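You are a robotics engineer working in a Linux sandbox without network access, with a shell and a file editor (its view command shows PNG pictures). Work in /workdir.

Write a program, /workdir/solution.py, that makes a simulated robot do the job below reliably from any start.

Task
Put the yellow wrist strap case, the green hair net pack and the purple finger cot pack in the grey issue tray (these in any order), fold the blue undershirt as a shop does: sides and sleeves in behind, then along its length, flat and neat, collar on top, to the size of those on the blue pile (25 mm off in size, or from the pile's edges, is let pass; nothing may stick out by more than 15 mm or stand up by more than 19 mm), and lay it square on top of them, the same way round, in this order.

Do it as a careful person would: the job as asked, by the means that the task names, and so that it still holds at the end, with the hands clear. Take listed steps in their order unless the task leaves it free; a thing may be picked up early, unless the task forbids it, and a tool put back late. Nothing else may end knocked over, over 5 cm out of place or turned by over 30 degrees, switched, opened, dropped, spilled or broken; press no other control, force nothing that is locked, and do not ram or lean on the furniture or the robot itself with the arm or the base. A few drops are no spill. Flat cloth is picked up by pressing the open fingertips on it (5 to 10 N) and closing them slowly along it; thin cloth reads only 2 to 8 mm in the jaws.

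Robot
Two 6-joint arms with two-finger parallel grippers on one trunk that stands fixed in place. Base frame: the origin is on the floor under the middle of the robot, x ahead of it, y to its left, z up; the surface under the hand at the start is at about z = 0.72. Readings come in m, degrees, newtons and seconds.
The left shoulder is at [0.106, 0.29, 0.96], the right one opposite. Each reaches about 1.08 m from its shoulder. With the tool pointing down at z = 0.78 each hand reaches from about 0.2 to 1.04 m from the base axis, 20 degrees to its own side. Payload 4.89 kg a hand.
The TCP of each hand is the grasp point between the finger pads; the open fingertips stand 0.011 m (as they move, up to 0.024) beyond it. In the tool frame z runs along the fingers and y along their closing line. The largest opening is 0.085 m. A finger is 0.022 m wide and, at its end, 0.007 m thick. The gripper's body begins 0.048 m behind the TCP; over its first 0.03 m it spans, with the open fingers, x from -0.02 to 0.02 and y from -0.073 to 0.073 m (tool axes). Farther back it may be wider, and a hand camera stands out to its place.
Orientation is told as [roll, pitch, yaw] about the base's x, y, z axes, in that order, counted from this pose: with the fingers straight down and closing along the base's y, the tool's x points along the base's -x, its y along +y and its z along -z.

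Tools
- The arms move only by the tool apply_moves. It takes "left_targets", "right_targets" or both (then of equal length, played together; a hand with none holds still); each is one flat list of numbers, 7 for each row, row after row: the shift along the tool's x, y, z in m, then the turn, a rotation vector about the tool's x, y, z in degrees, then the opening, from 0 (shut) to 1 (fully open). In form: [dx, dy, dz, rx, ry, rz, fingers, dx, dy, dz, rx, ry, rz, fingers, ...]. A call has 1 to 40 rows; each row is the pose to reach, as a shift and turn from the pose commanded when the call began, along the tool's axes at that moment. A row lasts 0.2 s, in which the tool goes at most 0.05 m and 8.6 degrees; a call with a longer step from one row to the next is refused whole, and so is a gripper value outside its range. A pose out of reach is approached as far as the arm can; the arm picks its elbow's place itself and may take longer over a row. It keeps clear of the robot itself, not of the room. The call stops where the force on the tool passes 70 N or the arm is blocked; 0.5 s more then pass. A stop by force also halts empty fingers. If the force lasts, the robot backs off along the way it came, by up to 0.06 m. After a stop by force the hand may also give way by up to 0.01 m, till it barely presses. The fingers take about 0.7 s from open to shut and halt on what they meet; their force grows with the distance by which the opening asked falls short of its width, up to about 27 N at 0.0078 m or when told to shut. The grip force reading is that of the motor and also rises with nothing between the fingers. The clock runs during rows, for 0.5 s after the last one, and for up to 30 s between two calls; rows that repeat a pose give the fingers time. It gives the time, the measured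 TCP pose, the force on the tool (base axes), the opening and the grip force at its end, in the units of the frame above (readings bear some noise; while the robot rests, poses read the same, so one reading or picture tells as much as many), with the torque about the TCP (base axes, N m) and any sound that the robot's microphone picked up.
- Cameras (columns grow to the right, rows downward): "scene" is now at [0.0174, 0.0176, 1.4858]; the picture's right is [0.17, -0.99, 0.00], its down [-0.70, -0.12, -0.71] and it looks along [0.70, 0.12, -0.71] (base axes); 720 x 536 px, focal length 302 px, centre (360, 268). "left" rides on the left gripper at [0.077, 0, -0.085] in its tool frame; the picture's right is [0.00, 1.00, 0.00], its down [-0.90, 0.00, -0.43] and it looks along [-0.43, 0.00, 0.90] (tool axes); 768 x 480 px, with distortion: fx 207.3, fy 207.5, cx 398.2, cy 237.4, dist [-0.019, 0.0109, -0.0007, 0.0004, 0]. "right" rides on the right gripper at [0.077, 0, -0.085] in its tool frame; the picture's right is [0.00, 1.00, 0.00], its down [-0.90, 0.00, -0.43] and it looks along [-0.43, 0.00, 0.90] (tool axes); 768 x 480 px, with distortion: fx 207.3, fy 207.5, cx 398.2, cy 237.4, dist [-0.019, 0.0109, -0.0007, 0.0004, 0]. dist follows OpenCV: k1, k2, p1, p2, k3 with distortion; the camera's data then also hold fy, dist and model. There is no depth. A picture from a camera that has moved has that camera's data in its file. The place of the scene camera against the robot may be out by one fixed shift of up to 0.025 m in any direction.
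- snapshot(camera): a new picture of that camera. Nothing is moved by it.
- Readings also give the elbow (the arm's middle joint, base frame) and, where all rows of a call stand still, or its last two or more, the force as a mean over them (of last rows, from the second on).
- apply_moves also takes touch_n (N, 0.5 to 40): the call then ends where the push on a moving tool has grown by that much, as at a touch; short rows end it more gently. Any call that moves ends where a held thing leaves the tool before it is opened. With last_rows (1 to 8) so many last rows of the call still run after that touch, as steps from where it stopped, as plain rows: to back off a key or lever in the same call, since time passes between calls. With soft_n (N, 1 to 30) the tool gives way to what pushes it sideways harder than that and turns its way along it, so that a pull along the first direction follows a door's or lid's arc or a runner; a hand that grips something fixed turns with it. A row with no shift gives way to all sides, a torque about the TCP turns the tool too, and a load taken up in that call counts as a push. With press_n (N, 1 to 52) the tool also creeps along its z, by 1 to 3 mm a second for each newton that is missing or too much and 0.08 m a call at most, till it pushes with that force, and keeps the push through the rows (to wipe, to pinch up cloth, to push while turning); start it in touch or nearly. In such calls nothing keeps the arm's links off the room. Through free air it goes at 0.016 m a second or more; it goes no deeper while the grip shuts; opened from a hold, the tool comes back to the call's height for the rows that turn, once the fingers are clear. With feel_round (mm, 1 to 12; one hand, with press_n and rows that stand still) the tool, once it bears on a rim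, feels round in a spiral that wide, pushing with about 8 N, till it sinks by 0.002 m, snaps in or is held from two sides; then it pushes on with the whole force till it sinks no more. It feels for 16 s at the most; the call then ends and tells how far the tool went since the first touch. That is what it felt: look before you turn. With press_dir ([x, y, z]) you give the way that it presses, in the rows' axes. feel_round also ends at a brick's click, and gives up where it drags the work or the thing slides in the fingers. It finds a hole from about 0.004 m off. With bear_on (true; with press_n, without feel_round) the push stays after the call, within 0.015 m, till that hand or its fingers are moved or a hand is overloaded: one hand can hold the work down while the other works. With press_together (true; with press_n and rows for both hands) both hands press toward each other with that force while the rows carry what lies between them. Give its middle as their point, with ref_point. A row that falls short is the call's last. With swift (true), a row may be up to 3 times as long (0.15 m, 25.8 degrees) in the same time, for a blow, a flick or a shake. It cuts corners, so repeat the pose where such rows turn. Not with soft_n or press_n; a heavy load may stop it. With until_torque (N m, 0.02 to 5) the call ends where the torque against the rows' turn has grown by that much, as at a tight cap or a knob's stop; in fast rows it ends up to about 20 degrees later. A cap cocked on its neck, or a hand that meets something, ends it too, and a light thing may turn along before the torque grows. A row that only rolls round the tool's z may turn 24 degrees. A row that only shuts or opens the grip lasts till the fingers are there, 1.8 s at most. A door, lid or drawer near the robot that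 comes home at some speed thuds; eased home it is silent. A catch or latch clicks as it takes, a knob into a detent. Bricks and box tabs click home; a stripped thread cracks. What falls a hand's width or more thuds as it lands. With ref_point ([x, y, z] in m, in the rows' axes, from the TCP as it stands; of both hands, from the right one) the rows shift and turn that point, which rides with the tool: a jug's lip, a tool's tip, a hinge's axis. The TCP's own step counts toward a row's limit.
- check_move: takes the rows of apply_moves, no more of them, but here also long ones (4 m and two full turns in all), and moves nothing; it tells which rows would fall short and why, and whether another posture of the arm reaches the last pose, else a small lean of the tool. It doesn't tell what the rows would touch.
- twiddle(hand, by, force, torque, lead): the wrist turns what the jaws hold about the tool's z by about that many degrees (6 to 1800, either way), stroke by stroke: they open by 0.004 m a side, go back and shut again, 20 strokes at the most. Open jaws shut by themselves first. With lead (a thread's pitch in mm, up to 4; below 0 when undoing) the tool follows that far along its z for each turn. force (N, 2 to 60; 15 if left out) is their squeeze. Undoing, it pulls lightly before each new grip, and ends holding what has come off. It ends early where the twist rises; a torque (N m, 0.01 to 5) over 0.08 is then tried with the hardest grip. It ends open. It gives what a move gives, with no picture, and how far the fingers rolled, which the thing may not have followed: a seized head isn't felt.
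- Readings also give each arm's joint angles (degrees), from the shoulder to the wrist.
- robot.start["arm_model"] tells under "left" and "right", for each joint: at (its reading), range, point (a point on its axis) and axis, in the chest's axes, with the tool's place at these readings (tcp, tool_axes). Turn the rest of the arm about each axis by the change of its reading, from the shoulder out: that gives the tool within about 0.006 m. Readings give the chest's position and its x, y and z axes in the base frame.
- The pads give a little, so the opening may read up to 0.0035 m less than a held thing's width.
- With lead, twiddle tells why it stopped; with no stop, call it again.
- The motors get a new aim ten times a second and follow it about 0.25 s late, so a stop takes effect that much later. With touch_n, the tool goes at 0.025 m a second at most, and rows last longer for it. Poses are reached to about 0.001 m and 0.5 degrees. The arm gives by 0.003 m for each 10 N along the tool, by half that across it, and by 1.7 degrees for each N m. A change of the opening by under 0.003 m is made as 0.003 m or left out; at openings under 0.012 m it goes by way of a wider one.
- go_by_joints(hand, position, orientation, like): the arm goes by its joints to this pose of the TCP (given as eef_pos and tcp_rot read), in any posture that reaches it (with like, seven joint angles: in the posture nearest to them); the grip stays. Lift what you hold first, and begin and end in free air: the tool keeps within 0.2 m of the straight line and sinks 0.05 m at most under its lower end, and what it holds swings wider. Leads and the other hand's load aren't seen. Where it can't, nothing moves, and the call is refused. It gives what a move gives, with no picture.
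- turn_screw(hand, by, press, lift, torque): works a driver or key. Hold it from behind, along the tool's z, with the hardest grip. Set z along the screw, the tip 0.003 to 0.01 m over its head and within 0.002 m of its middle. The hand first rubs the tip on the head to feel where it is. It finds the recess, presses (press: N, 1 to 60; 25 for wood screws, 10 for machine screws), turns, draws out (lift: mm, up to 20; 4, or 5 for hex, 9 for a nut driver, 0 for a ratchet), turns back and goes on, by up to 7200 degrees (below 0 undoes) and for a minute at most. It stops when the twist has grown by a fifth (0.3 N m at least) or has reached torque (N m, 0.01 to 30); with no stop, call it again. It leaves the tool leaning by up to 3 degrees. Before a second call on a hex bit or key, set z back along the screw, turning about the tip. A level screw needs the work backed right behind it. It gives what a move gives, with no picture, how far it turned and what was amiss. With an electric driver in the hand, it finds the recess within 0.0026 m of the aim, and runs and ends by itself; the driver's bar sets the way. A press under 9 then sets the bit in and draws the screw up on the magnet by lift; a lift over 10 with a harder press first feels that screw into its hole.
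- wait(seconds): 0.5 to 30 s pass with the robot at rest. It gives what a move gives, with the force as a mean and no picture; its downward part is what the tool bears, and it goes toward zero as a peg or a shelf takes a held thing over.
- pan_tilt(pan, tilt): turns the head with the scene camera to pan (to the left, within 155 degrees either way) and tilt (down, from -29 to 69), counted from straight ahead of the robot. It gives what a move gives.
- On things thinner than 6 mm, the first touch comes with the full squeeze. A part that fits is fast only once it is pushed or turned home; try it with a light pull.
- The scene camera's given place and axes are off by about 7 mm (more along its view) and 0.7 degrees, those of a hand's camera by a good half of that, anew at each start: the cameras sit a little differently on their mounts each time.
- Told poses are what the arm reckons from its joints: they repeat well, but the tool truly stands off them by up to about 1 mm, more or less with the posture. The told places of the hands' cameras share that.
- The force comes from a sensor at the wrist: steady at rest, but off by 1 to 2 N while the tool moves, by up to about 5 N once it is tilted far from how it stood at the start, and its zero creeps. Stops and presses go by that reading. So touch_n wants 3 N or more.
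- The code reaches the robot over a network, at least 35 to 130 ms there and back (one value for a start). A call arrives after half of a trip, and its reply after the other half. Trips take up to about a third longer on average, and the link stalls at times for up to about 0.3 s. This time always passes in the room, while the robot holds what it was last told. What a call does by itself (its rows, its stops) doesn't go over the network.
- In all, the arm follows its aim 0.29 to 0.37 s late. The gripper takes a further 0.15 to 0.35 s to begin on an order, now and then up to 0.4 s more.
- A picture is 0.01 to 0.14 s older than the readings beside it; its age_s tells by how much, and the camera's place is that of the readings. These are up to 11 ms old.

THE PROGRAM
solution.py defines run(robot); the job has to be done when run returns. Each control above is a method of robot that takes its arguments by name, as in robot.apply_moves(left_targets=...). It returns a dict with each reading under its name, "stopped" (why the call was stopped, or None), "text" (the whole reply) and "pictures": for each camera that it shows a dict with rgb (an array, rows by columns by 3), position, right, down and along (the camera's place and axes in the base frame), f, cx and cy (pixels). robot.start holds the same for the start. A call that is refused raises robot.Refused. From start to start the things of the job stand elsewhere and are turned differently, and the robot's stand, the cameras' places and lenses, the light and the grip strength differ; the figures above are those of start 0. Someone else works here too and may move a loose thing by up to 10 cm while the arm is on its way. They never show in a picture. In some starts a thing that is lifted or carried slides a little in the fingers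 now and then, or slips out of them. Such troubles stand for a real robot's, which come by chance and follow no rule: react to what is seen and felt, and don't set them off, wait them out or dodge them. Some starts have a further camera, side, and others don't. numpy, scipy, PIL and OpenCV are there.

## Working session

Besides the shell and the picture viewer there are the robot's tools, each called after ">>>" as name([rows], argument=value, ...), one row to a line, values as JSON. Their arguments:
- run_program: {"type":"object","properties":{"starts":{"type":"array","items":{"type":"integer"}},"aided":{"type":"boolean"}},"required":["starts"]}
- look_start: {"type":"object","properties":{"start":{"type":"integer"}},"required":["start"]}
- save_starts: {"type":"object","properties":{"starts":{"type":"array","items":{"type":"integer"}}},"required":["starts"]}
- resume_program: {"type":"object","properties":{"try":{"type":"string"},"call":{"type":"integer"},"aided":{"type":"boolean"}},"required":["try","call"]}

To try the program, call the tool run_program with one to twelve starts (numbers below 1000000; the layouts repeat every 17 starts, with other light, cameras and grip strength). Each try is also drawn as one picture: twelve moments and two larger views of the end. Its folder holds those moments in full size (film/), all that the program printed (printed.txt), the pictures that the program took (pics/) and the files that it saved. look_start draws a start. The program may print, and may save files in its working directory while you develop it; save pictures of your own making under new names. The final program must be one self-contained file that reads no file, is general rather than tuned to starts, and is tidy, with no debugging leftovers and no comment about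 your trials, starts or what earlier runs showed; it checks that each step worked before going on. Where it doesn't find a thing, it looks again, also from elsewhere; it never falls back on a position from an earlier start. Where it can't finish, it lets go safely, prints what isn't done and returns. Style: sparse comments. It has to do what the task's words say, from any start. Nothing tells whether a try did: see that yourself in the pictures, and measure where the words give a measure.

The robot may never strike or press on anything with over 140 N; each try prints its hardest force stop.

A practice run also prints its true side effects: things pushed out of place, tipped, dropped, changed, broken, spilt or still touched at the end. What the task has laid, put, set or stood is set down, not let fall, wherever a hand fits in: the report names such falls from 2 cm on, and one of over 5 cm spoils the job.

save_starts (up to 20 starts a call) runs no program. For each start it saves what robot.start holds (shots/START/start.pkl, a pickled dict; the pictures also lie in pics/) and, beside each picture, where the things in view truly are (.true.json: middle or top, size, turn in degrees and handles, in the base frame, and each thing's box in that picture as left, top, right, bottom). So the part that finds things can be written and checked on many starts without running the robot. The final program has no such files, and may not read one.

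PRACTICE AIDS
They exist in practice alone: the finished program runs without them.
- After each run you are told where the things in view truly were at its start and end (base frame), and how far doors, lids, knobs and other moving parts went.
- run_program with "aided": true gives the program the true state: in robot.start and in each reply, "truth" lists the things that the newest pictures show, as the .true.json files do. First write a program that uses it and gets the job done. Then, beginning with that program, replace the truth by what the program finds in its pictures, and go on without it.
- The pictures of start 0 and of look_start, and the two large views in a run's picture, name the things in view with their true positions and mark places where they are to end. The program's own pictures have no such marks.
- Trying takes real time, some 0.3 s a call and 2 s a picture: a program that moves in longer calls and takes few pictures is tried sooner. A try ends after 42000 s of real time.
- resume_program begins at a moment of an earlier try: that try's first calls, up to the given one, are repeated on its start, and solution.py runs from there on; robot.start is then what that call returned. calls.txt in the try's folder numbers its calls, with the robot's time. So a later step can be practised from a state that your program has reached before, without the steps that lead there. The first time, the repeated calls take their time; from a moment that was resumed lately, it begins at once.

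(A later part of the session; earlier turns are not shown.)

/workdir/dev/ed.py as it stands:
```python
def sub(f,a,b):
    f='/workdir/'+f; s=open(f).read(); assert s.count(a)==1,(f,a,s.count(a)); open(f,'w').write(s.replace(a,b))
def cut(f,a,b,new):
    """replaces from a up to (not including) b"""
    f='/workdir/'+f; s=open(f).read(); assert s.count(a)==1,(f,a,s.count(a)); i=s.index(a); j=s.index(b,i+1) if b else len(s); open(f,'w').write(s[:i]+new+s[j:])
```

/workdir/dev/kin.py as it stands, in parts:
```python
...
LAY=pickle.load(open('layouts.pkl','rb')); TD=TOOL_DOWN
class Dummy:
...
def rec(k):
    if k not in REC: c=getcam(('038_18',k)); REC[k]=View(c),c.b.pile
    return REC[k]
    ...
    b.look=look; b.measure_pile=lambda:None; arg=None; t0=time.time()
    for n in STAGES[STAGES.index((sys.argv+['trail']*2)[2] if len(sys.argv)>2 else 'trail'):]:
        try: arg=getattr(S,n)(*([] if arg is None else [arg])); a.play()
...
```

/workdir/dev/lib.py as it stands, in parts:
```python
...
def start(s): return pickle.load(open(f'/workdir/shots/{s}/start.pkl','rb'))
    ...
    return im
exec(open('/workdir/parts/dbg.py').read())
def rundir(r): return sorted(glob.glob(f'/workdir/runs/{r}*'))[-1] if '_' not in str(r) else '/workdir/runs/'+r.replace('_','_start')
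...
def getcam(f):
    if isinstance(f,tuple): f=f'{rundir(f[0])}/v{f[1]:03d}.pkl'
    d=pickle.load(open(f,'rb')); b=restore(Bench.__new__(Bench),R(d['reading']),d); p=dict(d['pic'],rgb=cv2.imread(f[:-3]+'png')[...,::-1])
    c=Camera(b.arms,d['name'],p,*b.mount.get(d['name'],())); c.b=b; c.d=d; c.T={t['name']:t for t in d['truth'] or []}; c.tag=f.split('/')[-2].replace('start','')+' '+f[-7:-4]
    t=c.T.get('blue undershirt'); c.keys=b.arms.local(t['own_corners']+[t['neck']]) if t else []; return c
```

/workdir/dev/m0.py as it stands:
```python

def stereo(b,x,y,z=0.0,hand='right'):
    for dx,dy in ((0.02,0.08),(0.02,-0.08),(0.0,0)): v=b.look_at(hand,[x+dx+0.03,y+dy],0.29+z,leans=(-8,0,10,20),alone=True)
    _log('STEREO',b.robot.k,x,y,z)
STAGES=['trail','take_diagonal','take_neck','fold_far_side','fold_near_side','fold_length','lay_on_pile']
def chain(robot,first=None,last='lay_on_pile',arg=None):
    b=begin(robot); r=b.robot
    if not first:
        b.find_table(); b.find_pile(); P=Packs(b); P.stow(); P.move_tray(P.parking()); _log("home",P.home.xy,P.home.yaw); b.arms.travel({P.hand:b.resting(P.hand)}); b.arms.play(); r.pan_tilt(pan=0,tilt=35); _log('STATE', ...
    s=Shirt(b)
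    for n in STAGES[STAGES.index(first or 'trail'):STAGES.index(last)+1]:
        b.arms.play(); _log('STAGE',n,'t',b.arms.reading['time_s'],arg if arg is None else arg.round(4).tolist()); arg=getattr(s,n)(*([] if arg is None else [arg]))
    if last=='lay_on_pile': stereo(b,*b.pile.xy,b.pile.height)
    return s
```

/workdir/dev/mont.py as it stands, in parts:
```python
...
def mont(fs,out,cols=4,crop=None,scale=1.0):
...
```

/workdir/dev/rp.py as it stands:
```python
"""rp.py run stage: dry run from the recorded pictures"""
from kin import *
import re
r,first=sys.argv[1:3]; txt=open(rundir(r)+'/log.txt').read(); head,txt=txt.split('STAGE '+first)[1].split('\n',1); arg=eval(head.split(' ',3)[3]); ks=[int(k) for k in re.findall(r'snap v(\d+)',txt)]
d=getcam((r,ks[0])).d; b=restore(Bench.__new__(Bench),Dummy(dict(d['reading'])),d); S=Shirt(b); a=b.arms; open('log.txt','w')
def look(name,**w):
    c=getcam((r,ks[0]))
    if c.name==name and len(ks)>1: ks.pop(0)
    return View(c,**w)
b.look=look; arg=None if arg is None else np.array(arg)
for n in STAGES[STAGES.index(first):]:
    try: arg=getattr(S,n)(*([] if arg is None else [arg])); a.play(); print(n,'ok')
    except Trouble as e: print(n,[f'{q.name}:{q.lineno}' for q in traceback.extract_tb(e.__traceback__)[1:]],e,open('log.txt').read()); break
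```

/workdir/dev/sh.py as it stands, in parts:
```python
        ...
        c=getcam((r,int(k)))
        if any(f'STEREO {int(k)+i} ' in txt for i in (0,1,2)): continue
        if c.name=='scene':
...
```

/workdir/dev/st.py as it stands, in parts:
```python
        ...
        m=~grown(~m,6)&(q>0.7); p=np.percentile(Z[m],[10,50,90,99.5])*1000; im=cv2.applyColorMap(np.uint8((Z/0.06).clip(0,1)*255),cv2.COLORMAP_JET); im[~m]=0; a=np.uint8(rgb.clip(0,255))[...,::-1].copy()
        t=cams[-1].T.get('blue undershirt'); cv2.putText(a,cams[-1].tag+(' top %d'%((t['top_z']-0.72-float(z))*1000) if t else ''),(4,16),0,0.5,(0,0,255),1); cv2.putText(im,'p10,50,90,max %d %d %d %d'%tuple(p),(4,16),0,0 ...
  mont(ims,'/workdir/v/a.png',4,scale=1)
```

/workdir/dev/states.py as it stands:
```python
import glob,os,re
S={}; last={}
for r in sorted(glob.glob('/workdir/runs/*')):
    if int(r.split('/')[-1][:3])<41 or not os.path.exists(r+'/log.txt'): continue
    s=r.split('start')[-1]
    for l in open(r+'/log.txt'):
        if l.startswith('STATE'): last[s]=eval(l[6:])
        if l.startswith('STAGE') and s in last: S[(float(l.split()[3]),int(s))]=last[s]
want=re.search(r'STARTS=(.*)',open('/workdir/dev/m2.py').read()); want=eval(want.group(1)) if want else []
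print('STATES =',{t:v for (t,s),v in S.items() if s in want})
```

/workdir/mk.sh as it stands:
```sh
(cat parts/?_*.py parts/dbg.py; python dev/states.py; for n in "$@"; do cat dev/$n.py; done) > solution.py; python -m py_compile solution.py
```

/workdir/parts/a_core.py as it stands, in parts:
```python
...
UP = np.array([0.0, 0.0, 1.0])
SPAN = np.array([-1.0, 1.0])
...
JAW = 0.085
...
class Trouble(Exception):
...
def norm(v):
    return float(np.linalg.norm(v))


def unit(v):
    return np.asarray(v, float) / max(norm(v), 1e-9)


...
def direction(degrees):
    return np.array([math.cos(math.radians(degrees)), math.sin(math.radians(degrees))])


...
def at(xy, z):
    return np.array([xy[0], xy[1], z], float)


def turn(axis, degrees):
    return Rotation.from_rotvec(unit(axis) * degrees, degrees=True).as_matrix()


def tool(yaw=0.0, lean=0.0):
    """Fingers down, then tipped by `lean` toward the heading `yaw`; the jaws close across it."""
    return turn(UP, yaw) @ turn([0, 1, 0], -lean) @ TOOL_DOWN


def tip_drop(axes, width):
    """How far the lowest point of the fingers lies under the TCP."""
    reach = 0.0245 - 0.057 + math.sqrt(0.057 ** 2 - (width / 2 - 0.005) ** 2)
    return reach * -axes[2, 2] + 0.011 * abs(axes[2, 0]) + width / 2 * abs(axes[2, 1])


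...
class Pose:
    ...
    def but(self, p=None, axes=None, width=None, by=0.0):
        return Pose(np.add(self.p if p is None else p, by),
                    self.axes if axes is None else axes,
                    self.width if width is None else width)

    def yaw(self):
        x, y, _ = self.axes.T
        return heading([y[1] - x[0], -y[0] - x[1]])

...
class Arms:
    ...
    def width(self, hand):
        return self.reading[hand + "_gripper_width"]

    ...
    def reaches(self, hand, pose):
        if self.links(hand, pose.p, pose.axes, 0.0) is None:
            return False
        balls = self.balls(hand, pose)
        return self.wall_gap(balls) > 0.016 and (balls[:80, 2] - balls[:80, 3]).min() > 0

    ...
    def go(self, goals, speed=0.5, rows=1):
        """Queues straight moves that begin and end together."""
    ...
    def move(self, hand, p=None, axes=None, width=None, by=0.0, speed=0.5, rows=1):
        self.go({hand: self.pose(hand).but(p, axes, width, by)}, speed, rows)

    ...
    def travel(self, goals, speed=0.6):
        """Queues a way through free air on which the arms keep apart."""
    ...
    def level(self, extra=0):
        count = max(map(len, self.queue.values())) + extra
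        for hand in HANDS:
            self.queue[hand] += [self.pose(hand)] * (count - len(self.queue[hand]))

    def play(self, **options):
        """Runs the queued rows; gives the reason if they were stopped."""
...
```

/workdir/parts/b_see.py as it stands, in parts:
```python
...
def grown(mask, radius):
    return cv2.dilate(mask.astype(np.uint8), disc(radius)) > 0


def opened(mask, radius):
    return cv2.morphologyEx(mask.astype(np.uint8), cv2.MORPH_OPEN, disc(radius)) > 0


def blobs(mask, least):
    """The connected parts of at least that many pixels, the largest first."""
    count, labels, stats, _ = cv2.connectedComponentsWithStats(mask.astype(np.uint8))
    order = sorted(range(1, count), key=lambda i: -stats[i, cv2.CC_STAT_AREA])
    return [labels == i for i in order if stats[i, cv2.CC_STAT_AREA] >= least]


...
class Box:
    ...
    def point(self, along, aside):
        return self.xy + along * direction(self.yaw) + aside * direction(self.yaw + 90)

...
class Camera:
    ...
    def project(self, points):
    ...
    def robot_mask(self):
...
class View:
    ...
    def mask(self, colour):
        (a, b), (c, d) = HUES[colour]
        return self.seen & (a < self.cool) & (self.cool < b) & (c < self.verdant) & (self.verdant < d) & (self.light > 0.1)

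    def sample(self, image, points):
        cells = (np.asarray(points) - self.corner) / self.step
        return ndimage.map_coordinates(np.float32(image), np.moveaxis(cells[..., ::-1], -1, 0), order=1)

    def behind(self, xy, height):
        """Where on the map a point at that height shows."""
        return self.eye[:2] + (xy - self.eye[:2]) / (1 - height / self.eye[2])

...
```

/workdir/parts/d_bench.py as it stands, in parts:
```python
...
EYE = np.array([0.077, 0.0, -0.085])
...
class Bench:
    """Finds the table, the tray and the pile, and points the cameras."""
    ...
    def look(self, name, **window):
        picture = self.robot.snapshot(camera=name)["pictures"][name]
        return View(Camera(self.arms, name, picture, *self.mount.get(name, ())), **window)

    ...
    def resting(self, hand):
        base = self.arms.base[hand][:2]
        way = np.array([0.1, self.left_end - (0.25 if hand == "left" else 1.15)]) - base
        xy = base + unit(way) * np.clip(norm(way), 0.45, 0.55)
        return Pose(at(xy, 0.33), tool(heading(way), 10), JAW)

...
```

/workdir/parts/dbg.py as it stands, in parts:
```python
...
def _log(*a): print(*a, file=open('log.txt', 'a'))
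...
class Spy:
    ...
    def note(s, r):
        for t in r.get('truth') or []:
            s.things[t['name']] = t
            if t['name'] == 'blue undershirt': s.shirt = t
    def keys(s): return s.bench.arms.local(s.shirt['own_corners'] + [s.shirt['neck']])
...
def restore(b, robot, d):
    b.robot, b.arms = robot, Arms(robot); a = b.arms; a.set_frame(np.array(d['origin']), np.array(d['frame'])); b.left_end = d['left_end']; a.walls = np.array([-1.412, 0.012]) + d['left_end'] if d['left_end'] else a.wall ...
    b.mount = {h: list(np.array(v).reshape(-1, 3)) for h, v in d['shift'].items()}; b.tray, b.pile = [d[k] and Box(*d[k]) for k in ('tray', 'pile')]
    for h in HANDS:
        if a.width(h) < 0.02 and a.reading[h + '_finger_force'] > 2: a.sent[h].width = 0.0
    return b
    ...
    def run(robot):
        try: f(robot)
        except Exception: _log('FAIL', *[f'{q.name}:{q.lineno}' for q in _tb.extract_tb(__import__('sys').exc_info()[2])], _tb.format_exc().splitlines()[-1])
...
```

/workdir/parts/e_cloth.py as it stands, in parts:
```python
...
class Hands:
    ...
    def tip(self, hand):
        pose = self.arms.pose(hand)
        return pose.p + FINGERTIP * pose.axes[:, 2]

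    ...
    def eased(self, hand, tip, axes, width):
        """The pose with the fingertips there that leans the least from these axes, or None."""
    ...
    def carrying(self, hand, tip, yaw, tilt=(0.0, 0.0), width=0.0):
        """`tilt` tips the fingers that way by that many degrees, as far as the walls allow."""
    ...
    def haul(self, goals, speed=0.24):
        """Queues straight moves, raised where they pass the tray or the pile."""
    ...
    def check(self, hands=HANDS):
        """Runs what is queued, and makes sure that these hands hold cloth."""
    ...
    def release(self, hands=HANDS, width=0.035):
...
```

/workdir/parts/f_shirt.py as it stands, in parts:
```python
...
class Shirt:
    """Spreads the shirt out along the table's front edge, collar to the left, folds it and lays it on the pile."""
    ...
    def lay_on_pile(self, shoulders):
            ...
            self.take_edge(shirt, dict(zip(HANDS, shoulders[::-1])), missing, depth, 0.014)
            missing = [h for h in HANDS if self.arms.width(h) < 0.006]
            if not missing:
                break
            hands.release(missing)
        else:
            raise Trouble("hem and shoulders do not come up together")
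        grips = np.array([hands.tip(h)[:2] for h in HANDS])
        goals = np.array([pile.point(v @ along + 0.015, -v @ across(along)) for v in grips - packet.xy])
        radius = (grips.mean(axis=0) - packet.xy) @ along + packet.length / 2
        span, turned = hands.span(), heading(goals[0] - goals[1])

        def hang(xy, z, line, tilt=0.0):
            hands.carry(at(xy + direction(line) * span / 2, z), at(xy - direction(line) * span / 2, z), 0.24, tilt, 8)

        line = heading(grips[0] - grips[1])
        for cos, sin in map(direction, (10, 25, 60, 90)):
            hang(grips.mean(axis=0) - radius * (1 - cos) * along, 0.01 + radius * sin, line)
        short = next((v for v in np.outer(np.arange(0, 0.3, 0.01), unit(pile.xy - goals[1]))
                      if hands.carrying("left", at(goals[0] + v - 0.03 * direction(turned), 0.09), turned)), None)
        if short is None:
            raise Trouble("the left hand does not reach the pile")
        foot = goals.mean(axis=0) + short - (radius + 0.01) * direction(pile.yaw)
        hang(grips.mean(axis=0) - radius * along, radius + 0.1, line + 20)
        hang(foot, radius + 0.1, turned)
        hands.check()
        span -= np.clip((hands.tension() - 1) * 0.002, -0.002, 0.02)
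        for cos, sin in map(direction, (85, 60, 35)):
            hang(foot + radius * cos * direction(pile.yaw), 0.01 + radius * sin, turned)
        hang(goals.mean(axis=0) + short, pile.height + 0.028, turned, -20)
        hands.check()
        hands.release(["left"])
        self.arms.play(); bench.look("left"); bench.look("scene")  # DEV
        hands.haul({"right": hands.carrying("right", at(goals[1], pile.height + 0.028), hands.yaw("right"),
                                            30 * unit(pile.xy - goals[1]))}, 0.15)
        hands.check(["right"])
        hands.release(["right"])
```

View /workdir/v/a.png

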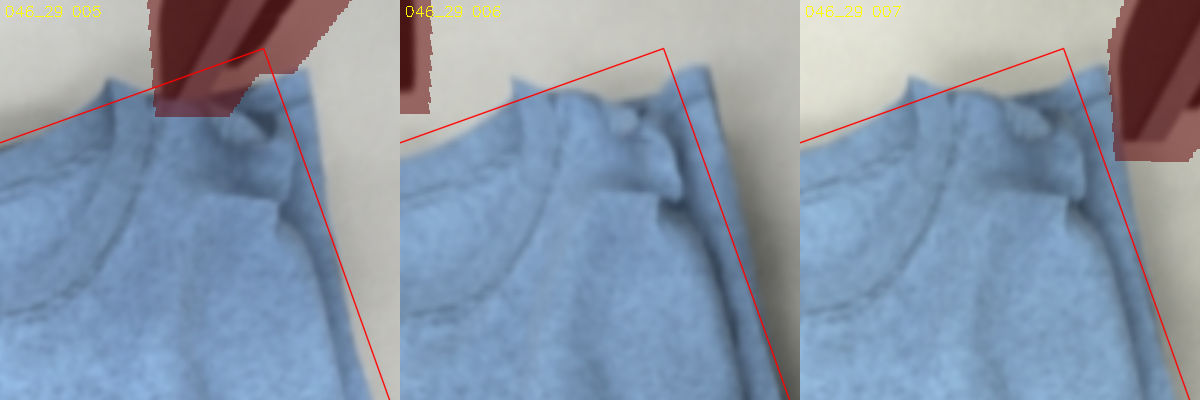

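```bash
cd /workdir/dev; cat >> ../parts/b_see.py <<'E'


class Relief:
    """Heights over the pile's top, from pictures taken side by side; the cells run along and across the pile."""

    STEP = 0.00125

    def __init__(self, cameras, pile):
        self.cells = np.moveaxis(np.mgrid[-0.23:0.23:self.STEP, -0.19:0.19:self.STEP], 0, -1)
        xy = np.float32(pile.point(self.cells[..., :1], self.cells[..., 1:]))
        blur = lambda image, sigma: cv2.GaussianBlur(image, (0, 0), sigma)
        layers = [np.dstack([np.log(np.float32(c.picture["rgb"]).mean(axis=2) + 2), 1 - c.robot_mask()]) for c in cameras]

        def likeness(height):
            grains = []
            for camera, layer in zip(cameras, layers):
                pixels = camera.project(np.insert(xy, 2, pile.height + height, axis=2))
                grey, seen = cv2.split(cv2.remap(layer, pixels, None, cv2.INTER_CUBIC))
                grain = (blur(grey, 0.8) - blur(grey, 3)) * (blur(seen, 3) > 0.99)
                grains.append(grain / np.sqrt(blur(grain ** 2, 3) + 1e-6))
            return blur(sum(a * b for a, b in itertools.combinations(grains, 2)), 5)

        heights = np.arange(-0.03, 0.08, 0.002)
        scores = ndimage.gaussian_filter1d(np.array([likeness(h) for h in heights]), 0.7, axis=0)
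        self.height = heights[cv2.medianBlur(np.uint8(scores.argmax(axis=0)), 9)]
        self.cloth = (scores.max(axis=0) > 0.5) & (self.height > 0.005)
        for view in map(View, cameras):
            self.cloth &= view.sample(view.mask("blue") | ~view.seen, view.behind(xy, pile.height + self.height[..., None])) > 0.5
        parts = blobs(opened(self.cloth, 4), 0.03 / self.STEP ** 2)
        if not parts:
            raise Trouble("the shirt is not to be seen on the pile")
        self.cloth = parts[0]

    def lumps(self, limit):
        """The places that stand higher than that, the highest first."""
        height, found = self.height * ~grown(~self.cloth, 4), []
        while height.max() > limit:
            found.append(self.cells[np.unravel_index(cv2.blur(height, (3, 3)).argmax(), height.shape)])
            height[np.linalg.norm(self.cells - found[-1], axis=2) < 0.045] = 0
        return found

    def bounds(self, part=True):
        """The cloth's least and greatest place along and across the pile."""
        return np.percentile(self.cells[self.cloth & part], (0.3, 99.7), axis=0)
E
python - <<'E'
from ed import *
A,E_,B,C,S='parts/a_core.py','parts/b_see.py','parts/d_bench.py','parts/e_cloth.py','parts/f_shirt.py'
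sub(S,'''        self.arms.play(); bench.look("left"); bench.look("scene")  # DEV\n''','')
cut(S,'''        hands.haul({"right": hands.carrying("right", at(goals[1]''','','''        end = goals[1] - min(0.012, norm(short) / 8) * direction(turned)
        hands.haul({"right": hands.carrying("right", at(end, pile.height + 0.022), hands.yaw("right"),
                                            30 * unit(pile.xy - end))}, 0.15)
        hands.check(["right"])
        hands.wipe_off("right", 0.05 * direction(pile.yaw - 15))

    def survey(self):
        arms, pile, cameras = self.arms, self.bench.pile, []
        axes = tool(pile.yaw + 90, -6)
        for along in (0.07, 0.0, -0.07):
            eye = at(pile.point(along, 0), pile.height + 0.31)
            arms.travel({"left": self.bench.resting("left"), "right": Pose(eye - axes @ EYE, axes, JAW)})
            arms.level(1)
            arms.play()
            cameras.append(self.bench.look("right").camera)
        return Relief(cameras, pile)

    def pat(self, places):
        pile = self.bench.pile
        for i, (along, aside) in enumerate(sorted(places, key=heading)):
            at_side = pile.width / 2 - abs(aside) < pile.length / 2 - abs(along)
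            xy = pile.point(*np.clip([along, aside], *np.outer(SPAN, [pile.length / 2 - 0.025, pile.width / 2 - 0.018])))
            pose = self.hands.carrying("right", at(xy, pile.height + 0.05), pile.yaw + 90 * at_side, width=0.02)
            if pose:
                (self.arms.go if i else self.arms.travel)({"right": pose})
                self.arms.move("right", at(pose.p, pile.height + 0.007 + tip_drop(pose.axes, 0.02)), speed=0.12)
                self.arms.move("right")
                self.arms.go({"right": pose})
        self.arms.play()

    def smooth(self):
        for _ in range(2):
            self.pat(self.survey().lumps(0.026)[:8])
        self.survey()
''')
sub(S,"v @ along + 0.015","v @ along + 0.008")
sub(S,'''        short = next(''','''        span -= 0.006
        short = next(''')
open('/workdir/'+C,'a').write('''
    def wipe_off(self, hand, way):
        """Lets go of an edge and strokes it flat with the inner finger."""
        self.arms.move(hand, width=self.arms.width(hand) + 0.01)
        pose = self.eased(hand, self.tip(hand) + at(way, 0), self.arms.pose(hand).axes, 0.03)
        if pose:
            self.haul({hand: pose}, 0.08)
        self.release([hand], 0.03)
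''')
cut('dev/m0.py','def stereo','STAGES','')
sub('dev/m0.py',"'lay_on_pile']","'lay_on_pile','smooth']")
sub('dev/m0.py',"last='lay_on_pile'","last='smooth'")
sub('dev/m0.py',"    if last=='lay_on_pile': stereo(b,*b.pile.xy,b.pile.height)\n","")
open('/workdir/parts/dbg.py','a').write('''_survey = Shirt.survey
def _spysurvey(s):
    try: return _survey(s)
    finally: _log('SURVEY', s.bench.robot.k)
Shirt.survey = _spysurvey
''')
sub('dev/kin.py',"else 'trail'):]:","else 'trail'):-1]:")
sub('dev/rp.py',"STAGES.index(first):]","STAGES.index(first):-1]")
sub('dev/sh.py',"f'STEREO {int(k)+i} '","f'SURVEY {int(k)+i}\\n'")
E
cat > fin.py <<'E'
"""fin.py run[,run] [last]: reliefs"""
from lib import *
import re
ims=[]
for r in sys.argv[1].split(','):
  K=re.findall(r'SURVEY (\d+)',open(rundir(r)+'/log.txt').read())
  for k in ([K[0],K[-1]][:len(K)] if sys.argv[2:] else K):
    cams=[getcam((r,int(k)-i)) for i in (2,1,0)]; c=cams[1]; p=c.b.pile; t0=time.time()
    try: R_=Relief(cams,p)
    except Trouble as e: print(r,k,e); continue
    Z=R_.height; xy=p.point(R_.cells[...,:1],R_.cells[...,1:]); a=np.uint8(cv2.remap(c.rgb,c.project(np.insert(xy,2,p.height+0.012,axis=2)),None,1).clip(0,255))[::-1,::-1,::-1].copy()
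    im=cv2.applyColorMap(np.uint8((Z/0.05).clip(0,1)*255),cv2.COLORMAP_JET); im[~R_.cloth]=0; im=im[::-1,::-1].copy(); q=np.percentile(Z[~grown(~R_.cloth,4)],[10,50,90,100])*1000
    for i in (a,im): cv2.rectangle(i,*[tuple(int(v/R_.STEP) for v in (0.19+s*p.width/2,0.23+s*p.length/2)) for s in (-1,1)],(0,0,255),1)
    t=c.T.get('blue undershirt'); cv2.putText(a,c.tag+(' top %d'%((t['top_z']-0.779)*1000+.5) if t else ''),(4,16),0,0.5,(0,0,255),1); cv2.putText(im,'%d %d %d %d'%tuple(q.round()),(4,16),0,0.5,(255,255,255),1); ims+=[a,im]
    print(r,k,'out near,right / far,left',((R_.bounds()*SPAN[:,None]-[p.length/2,p.width/2])*1000).round().tolist(),'%.1fs'%(time.time()-t0))
mont(ims,'/workdir/v/a.png',6 if len(ims)%8 else 8,scale=0.8 if len(ims)%8 else 0.7)
E
python rp.py 041_29 lay_on_pile; python - <<'E'
from kin import *
for s,d in LAY.items():
    b=restore(Bench.__new__(Bench),Dummy(start(s)),d); a=b.arms; S=Shirt(b); b.look=lambda n:rec(22)[0]; b.robot.k=0
    import lib; lib.Relief=lambda *a:None
    try:
        S.survey(); pl=[np.array([u,v]) for u in (-.17,0,.17) for v in (-.13,0,.13)]; S.pat(pl); S.survey(); print(s,[int(np.degrees(np.arccos(-q.axes[2,2]))) if q else None for q in (S.hands.carrying('right',at(b.pile.point(*v*.87),.1),b.pile.yaw) for v in pl)],end=';')
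    except Trouble as e: print(s,e)
E
cd ..; sh mk.sh m0 m2
```

```text
lay_on_pile ok
0 a move is out of reach or brings the arms too close together
1 a move is out of reach or brings the arms too close together
2 [0, 0, 0, 0, 0, 0, 0, 6, 12];3 [0, 0, 0, 0, 0, 0, 9, 6, 3];4 [0, 0, 0, 0, 0, 0, 8, 0, 0];<stdin>:6: RuntimeWarning: invalid value encountered in arccos
Traceback (most recent call last):
  File "<stdin>", line 6, in <module>
ValueError: cannot convert float NaN to integer
```

```bash
cd /workdir/dev; python - <<'E'
from ed import *
S='parts/f_shirt.py'
cut(S,'''            pose = self.hands.carrying("right", at(xy, pile.height + 0.05)''','''        self.arms.play()

    def smooth''','''            pose = self.hands.carrying("right", at(xy, pile.height), pile.yaw + 90 * at_side, width=0.02)
            if pose:
                pose = pose.but(at(pose.p, pile.height + 0.007 + tip_drop(pose.axes, pose.width)))
                (self.arms.go if i else self.arms.travel)({"right": pose.but(by=0.045 * UP)})
                self.arms.go({"right": pose}, 0.12)
                self.arms.move("right")
                self.arms.move("right", by=0.045 * UP)
''')
E
cat > pt.py <<'E'
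from kin import *
import lib; lib.Relief=lambda *a:None
for s,d in LAY.items():
    b=restore(Bench.__new__(Bench),Dummy(start(s)),d); a=b.arms; S=Shirt(b); b.look=lambda n:rec(22)[0]; b.robot.k=0; open('log.txt','w')
    try:
        S.survey(); pl=[np.array([u,v]) for u in (-.17,0,.17) for v in (-.13,0,.13)]; S.pat(pl); S.survey(); print(s,'ok',end=';')
    except Trouble as e: print(s,e,open('log.txt').read()[-400:])
E
python pt.py; cd ..; sh mk.sh m0 m2
```

```text
0 a move is out of reach or brings the arms too close together gaps [0.01, 0.02, 0.03, 0.04, -1.0, -1.0] ('left', array([0.051, 0.333, 0.33 ]), array([ 0.17, -0.03, -0.98]), True, 15) ('right', array([ 0.413, -0.469,  0.274]), array([-0.03, -0.1 , -0.99]), False, -80)
SURVEY 0

1 a move is out of reach or brings the arms too close together gaps [0.02, 0.03, 0.04, 0.05, -1.0, -1.0] ('left', array([0.098, 0.325, 0.33 ]), array([ 0.17, -0.03, -0.98]), True, 15) ('right', array([ 0.437, -0.449,  0.274]), array([-0.  , -0.1 , -0.99]), False, -97)
SURVEY 0

2 ok;3 ok;4 ok;5 ok;6 ok;7 ok;8 ok;9 ok;10 ok;11 ok;12 ok;13 ok;14 ok;15 ok;16 ok;
```

```bash
cd /workdir/dev; python - <<'E'
from ed import *
S='parts/f_shirt.py'
cut(S,'''        axes = tool(pile.yaw + 90, -6)''','''            arms.level(1)
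            arms.play()
            cameras''','''        leans = [turn(at(direction(pile.yaw - 90), 0), lean) @ tool(pile.yaw + 90, -6) for lean in (0, 10, 20, 30)]
        for along in (0.07, 0.0, -0.07):
            poses = [Pose(at(pile.point(along, 0), pile.height + 0.31) - axes @ EYE, axes, JAW) for axes in leans]
            arms.travel({"left": self.bench.resting("left"),
                         "right": next((pose for pose in poses if arms.reaches("right", pose)), poses[0])})
''')
E
python pt.py; cd ..; sh mk.sh m0 m2
```

```text
0 ok;1 ok;2 ok;3 ok;4 ok;5 ok;6 ok;7 ok;8 ok;9 ok;10 ok;11 ok;12 ok;13 ok;14 ok;15 ok;16 ok;
```

>>> resume_program(try="041_start29", call=122, aided=true)

```text
start 29: the program ran to its end; ended at 288 s after 32 calls; force stops 0; side effects: none; picture: runs/047_start29/film.png
truly, at the start (base frame, m): yellow wrist strap case middle [0.635, 0.245, 0.733], turned -89.0 degrees; tray top [0.882, 0.333, 0.724], turned -93.0 degrees; green hair net pack middle [0.697, 0.378, 0.735], turned -113.0 degrees; purple finger cot pack middle [0.566, 0.371, 0.735], turned -94.0 degrees; blue undershirt middle [0.706, -0.133, 0.759], its own corners (two of the hem, then the upper outer ends) [[0.585, -0.077, 0.722], [0.661, -0.109, 0.722], [0.686, -0.199, 0.721], [0.638, -0.004, 0.721]], the middle of its top edge [0.825, -0.153, 0.722], 14% lying open
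truly, at the end (base frame, m): yellow wrist strap case middle [1.119, 0.462, 0.737], turned 1.0 degrees; tray top [1.165, 0.455, 0.724], turned -90.0 degrees; green hair net pack middle [1.213, 0.483, 0.739], turned -179.0 degrees; purple finger cot pack middle [1.215, 0.424, 0.739], turned 180.0 degrees; blue undershirt middle [0.794, -0.561, 0.79], its own corners (two of the hem, then the upper outer ends) [[0.952, -0.496, 0.786], [0.952, -0.591, 0.787], [0.827, -0.516, 0.788], [0.807, -0.604, 0.8]], the middle of its top edge [0.95, -0.513, 0.786], 27% lying open; folded blue undershirt middle [0.801, -0.565, 0.769], turned -71.0 degrees; folded blue undershirt middle [0.812, -0.569, 0.749], turned -70.0 degrees; folded blue undershirt middle [0.805, -0.563, 0.729], turned -72.0 degrees
wall 21:25:57
```

```bash
cd /workdir/dev; grep -v "w0.08.*w0.08\|snap" ../runs/047_start29/log.txt | tail -n +3 | cut -c1-200 | tr -d ' '; python fin.py 047_29
```

```text
#4[103st=232.6]17|l[0.275,0.087,0.038]F[0.1,-0.1,3.6]w0.0076|r[0.036,0.108,0.029]F[-0.6,1.5,6.2]w0.008
#5[211st=239.3]29|l[-0.037,-0.468,0.402]F[3.5,-4.0,0.8]w0.0072|r[0.042,-0.683,0.404]F[-2.9,4.2,-0.9]w0.0076
#6[272st=242.4]11|l[0.244,-0.371,0.103]F[1.9,-1.2,2.6]w0.0072|r[0.326,-0.576,0.108]F[-2.5,2.1,0.5]w0.0076
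#7[332st=245.5]9|l[0.233,-0.341,0.178]F[0.8,1.2,2.1]w0.0352|r[0.431,-0.649,0.106]F[-1.9,0.8,0.8]w0.0076
#8[371st=248.2]8|l[0.233,-0.341,0.178]F[0.9,0.9,2.7]w0.0352|r[0.466,-0.641,0.192]F[0.0,0.2,-0.3]w0.03
STAGEsmootht248.2None
SURVEY5
#12[485st=263.7]40|l[0.093,0.322,0.33]F[0.0,-0.5,-0.2]w0.0847|r[0.248,-0.518,0.094]F[-0.5,1.2,7.6]w0.0199
#13[533st=266.8]11|l[0.093,0.322,0.33]F[0.2,0.1,-0.1]w0.0847|r[0.151,-0.49,0.135]F[0.1,0.2,-0.4]w0.0199
SURVEY8
#17[623st=280.9]40|l[0.094,0.322,0.329]F[0.2,-0.2,-0.2]w0.0847|r[0.224,-0.463,0.135]F[0.3,-0.3,-0.2]w0.0196
#18[651st=283.6]9|l[0.094,0.322,0.33]F[0.2,-0.1,-0.2]w0.0847|r[0.218,-0.54,0.134]F[-0.3,0.1,-0.2]w0.0196
SURVEY11
047_29 5 out near,right / far,left [[-20.0, 19.0], [4.0, 17.0]] 1.3s
047_29 8 out near,right / far,left [[-16.0, 19.0], [5.0, 18.0]] 1.1s
047_29 11 out near,right / far,left [[-15.0, 18.0], [5.0, 18.0]] 1.1s
```

View /workdir/v/a.png

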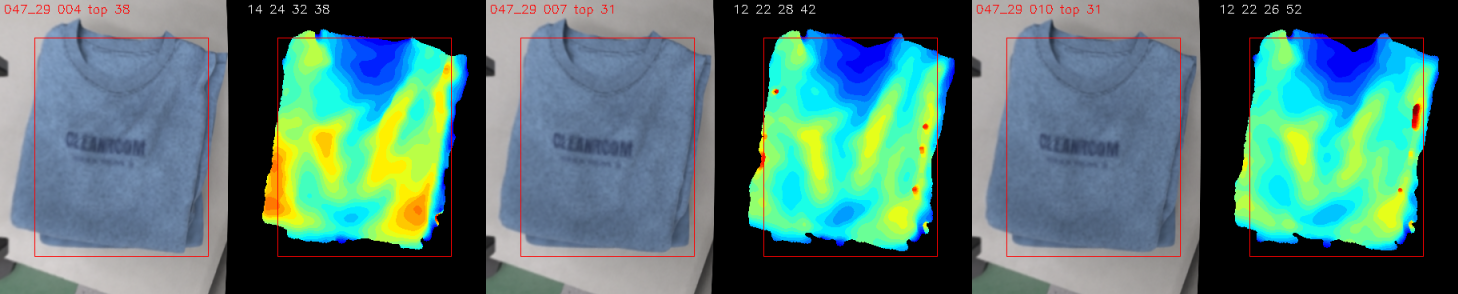

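```bash
cd /workdir/dev; python - <<'E'
from ed import *
A,E_,B,C,S='parts/a_core.py','parts/b_see.py','parts/d_bench.py','parts/e_cloth.py','parts/f_shirt.py'
sub(S,"np.outer(np.arange(0, 0.3, 0.01), unit(pile.xy - goals[1]))","np.outer(np.arange(0, 0.3, 0.01), -direction(pile.yaw - 32))")
sub(S,"min(0.012, norm(short) / 8)","min(0.004, norm(short) / 8)")
sub(S,"direction(pile.yaw - 15))","direction(pile.yaw - 8))")
sub(S,'''        for along in (0.07, 0.0, -0.07):
            poses = [Pose(at(pile.point(along, 0), pile.height + 0.31)''','''        for place in ((0.06, 0.025), (0.0, -0.035), (-0.06, 0.025)):
            poses = [Pose(at(pile.point(*place), pile.height + 0.33)''')
cut(S,'    def pat(self','','''    def pat(self, place, slide=(0.0, 0.0)):
        """Presses on the folded shirt and may slide it; both are given along and across the pile."""
        arms, pile = self.arms, self.bench.pile
        room = np.array([pile.length / 2 - 0.025, pile.width / 2 - 0.018])
        ends = [at(pile.point(*np.clip(v, -room, room)), pile.height) for v in (place, np.add(place, slide))]
        far = max(ends, key=lambda p: norm(p - arms.base["right"]))
        pose = self.hands.carrying("right", far, pile.yaw + 90 * (room - np.abs(place)).argmin(), width=0.02)
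        if not pose:
            return
        height = tip_drop(pose.axes, pose.width) + pile.height + (0.01 if norm(slide) else 0.007)
        poses = [pose.but(at(pose.p - far + p, height)) for p in ends]
        if all(arms.reaches("right", pose) for pose in poses):
            arms.travel({"right": poses[0].but(by=0.045 * UP)})
            arms.go({"right": poses[0]}, 0.12)
            arms.move("right")
            arms.go({"right": poses[1]}, 0.06, rows=0)
            arms.move("right", rows=int(norm(slide) > 0))
            arms.move("right", by=0.045 * UP)

    def square_up(self, relief):
        """Slides what lies askew toward the pile's edges; tells whether anything did."""
        slides = []
        for along in SPAN * 0.1:
            sides = relief.bounds(np.abs(relief.cells[..., 0] - along) < 0.02)[:, 1]
            if abs(sides.mean()) > 0.004:
                way = -np.sign(sides.mean())
                slides.append(([1.2 * along, way * ((way * sides).max() - 0.035)], [0, -1.2 * sides.mean()]))
        ends = relief.bounds()[:, 0]
        if abs(ends.mean()) > 0.011:
            way = -np.sign(ends.mean())
            slides += [([way * ((way * ends).max() - 0.045) - 0.015, v], [-ends.mean(), 0]) for v in SPAN * 0.085]
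        for slide in slides:
            self.pat(*slide)
        return bool(slides)

    def smooth(self):
        relief = self.survey()
        for _ in range(2):
            if not self.square_up(relief):
                break
            relief = self.survey()
        for limit in (0.029, 0.033):
            lumps = sorted(relief.lumps(limit)[:6], key=heading)
            if not lumps:
                break
            for place in lumps:
                self.pat(place)
            relief = self.survey()
''')
sub(E_,"scores.argmax(axis=0)), 9)]","scores.argmax(axis=0)), 13)]")
E
sed -i 's/S.pat(pl);/[S.pat(p,-p*0.1) for p in pl];/' pt.py; python pt.py; python rp.py 041_29 lay_on_pile;  python kin.py '[0,1,2,3,4,5,6,7,8,9,10,11,12,15,16]' fold_length | grep '('; cd ..; sh mk.sh m0 m2
```

```text
0 ok;1 ok;2 ok;3 ok;4 ok;5 ok;6 ok;7 ok;8 ok;9 ok;10 ok;11 ok;12 ok;13 ok;14 ok;15 ok;16 ok;lay_on_pile ok
```

>>> resume_program(try="041_start29", call=122, aided=true)

```text
start 29: the program ran to its end; ended at 289 s after 35 calls; force stops 0; side effects: none; picture: runs/048_start29/film.png
truly, at the start (base frame, m): yellow wrist strap case middle [0.635, 0.245, 0.733], turned -89.0 degrees; tray top [0.882, 0.333, 0.724], turned -93.0 degrees; green hair net pack middle [0.697, 0.378, 0.735], turned -113.0 degrees; purple finger cot pack middle [0.566, 0.371, 0.735], turned -94.0 degrees; blue undershirt middle [0.706, -0.133, 0.759], its own corners (two of the hem, then the upper outer ends) [[0.585, -0.077, 0.722], [0.661, -0.109, 0.722], [0.686, -0.199, 0.721], [0.638, -0.004, 0.721]], the middle of its top edge [0.825, -0.153, 0.722], 14% lying open
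truly, at the end (base frame, m): yellow wrist strap case middle [1.119, 0.462, 0.737], turned 1.0 degrees; tray top [1.165, 0.455, 0.724], turned -90.0 degrees; green hair net pack middle [1.213, 0.483, 0.739], turned -179.0 degrees; purple finger cot pack middle [1.215, 0.424, 0.739], turned 180.0 degrees; blue undershirt middle [0.782, -0.581, 0.79], its own corners (two of the hem, then the upper outer ends) [[0.928, -0.496, 0.786], [0.945, -0.585, 0.787], [0.805, -0.532, 0.789], [0.801, -0.623, 0.798]], the middle of its top edge [0.925, -0.504, 0.787], 27% lying open; folded blue undershirt middle [0.803, -0.565, 0.769], turned -70.0 degrees; folded blue undershirt middle [0.812, -0.569, 0.749], turned -69.0 degrees; folded blue undershirt middle [0.805, -0.563, 0.729], turned -72.0 degrees
wall 21:39:11
```

```bash
cd /workdir/dev; grep -v "w0.08.*w0.08\|snap" ../runs/048_start29/log.txt | tail -n +4 | cut -c1-200 | tr -d ' '; python fin.py 048_29
```

```text
#5[201st=239.2]29|l[-0.055,-0.489,0.402]F[3.3,-3.4,1.1]w0.0072|r[0.023,-0.703,0.405]F[-2.6,5.2,-0.6]w0.0076
#6[251st=242.2]11|l[0.224,-0.394,0.103]F[1.9,-0.6,3.2]w0.0072|r[0.308,-0.598,0.109]F[-3.0,1.9,0.7]w0.0072
#7[303st=245.1]8|l[0.213,-0.361,0.173]F[1.1,1.5,2.1]w0.0352|r[0.429,-0.64,0.106]F[-2.3,0.2,1.0]w0.0072
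#8[336st=247.8]8|l[0.213,-0.361,0.173]F[1.0,1.6,2.6]w0.0352|r[0.465,-0.627,0.193]F[0.0,0.1,0.1]w0.03
STAGEsmootht247.8None
SURVEY5
SURVEY8
SURVEY11
#18[540st=283.7]40|l[0.093,0.322,0.33]F[0.6,-0.4,-0.3]w0.0847|r[0.205,-0.581,0.093]F[-1.1,1.4,9.9]w0.0207
SURVEY14
048_29 5 out near,right / far,left [[-6.0, 12.0], [-10.0, -8.0]] 1.2s
048_29 8 out near,right / far,left [[-6.0, 12.0], [-10.0, -7.0]] 1.0s
048_29 11 out near,right / far,left [[-7.0, 12.0], [-10.0, -5.0]] 1.1s
048_29 14 out near,right / far,left [[-6.0, 13.0], [-8.0, -6.0]] 1.1s
```

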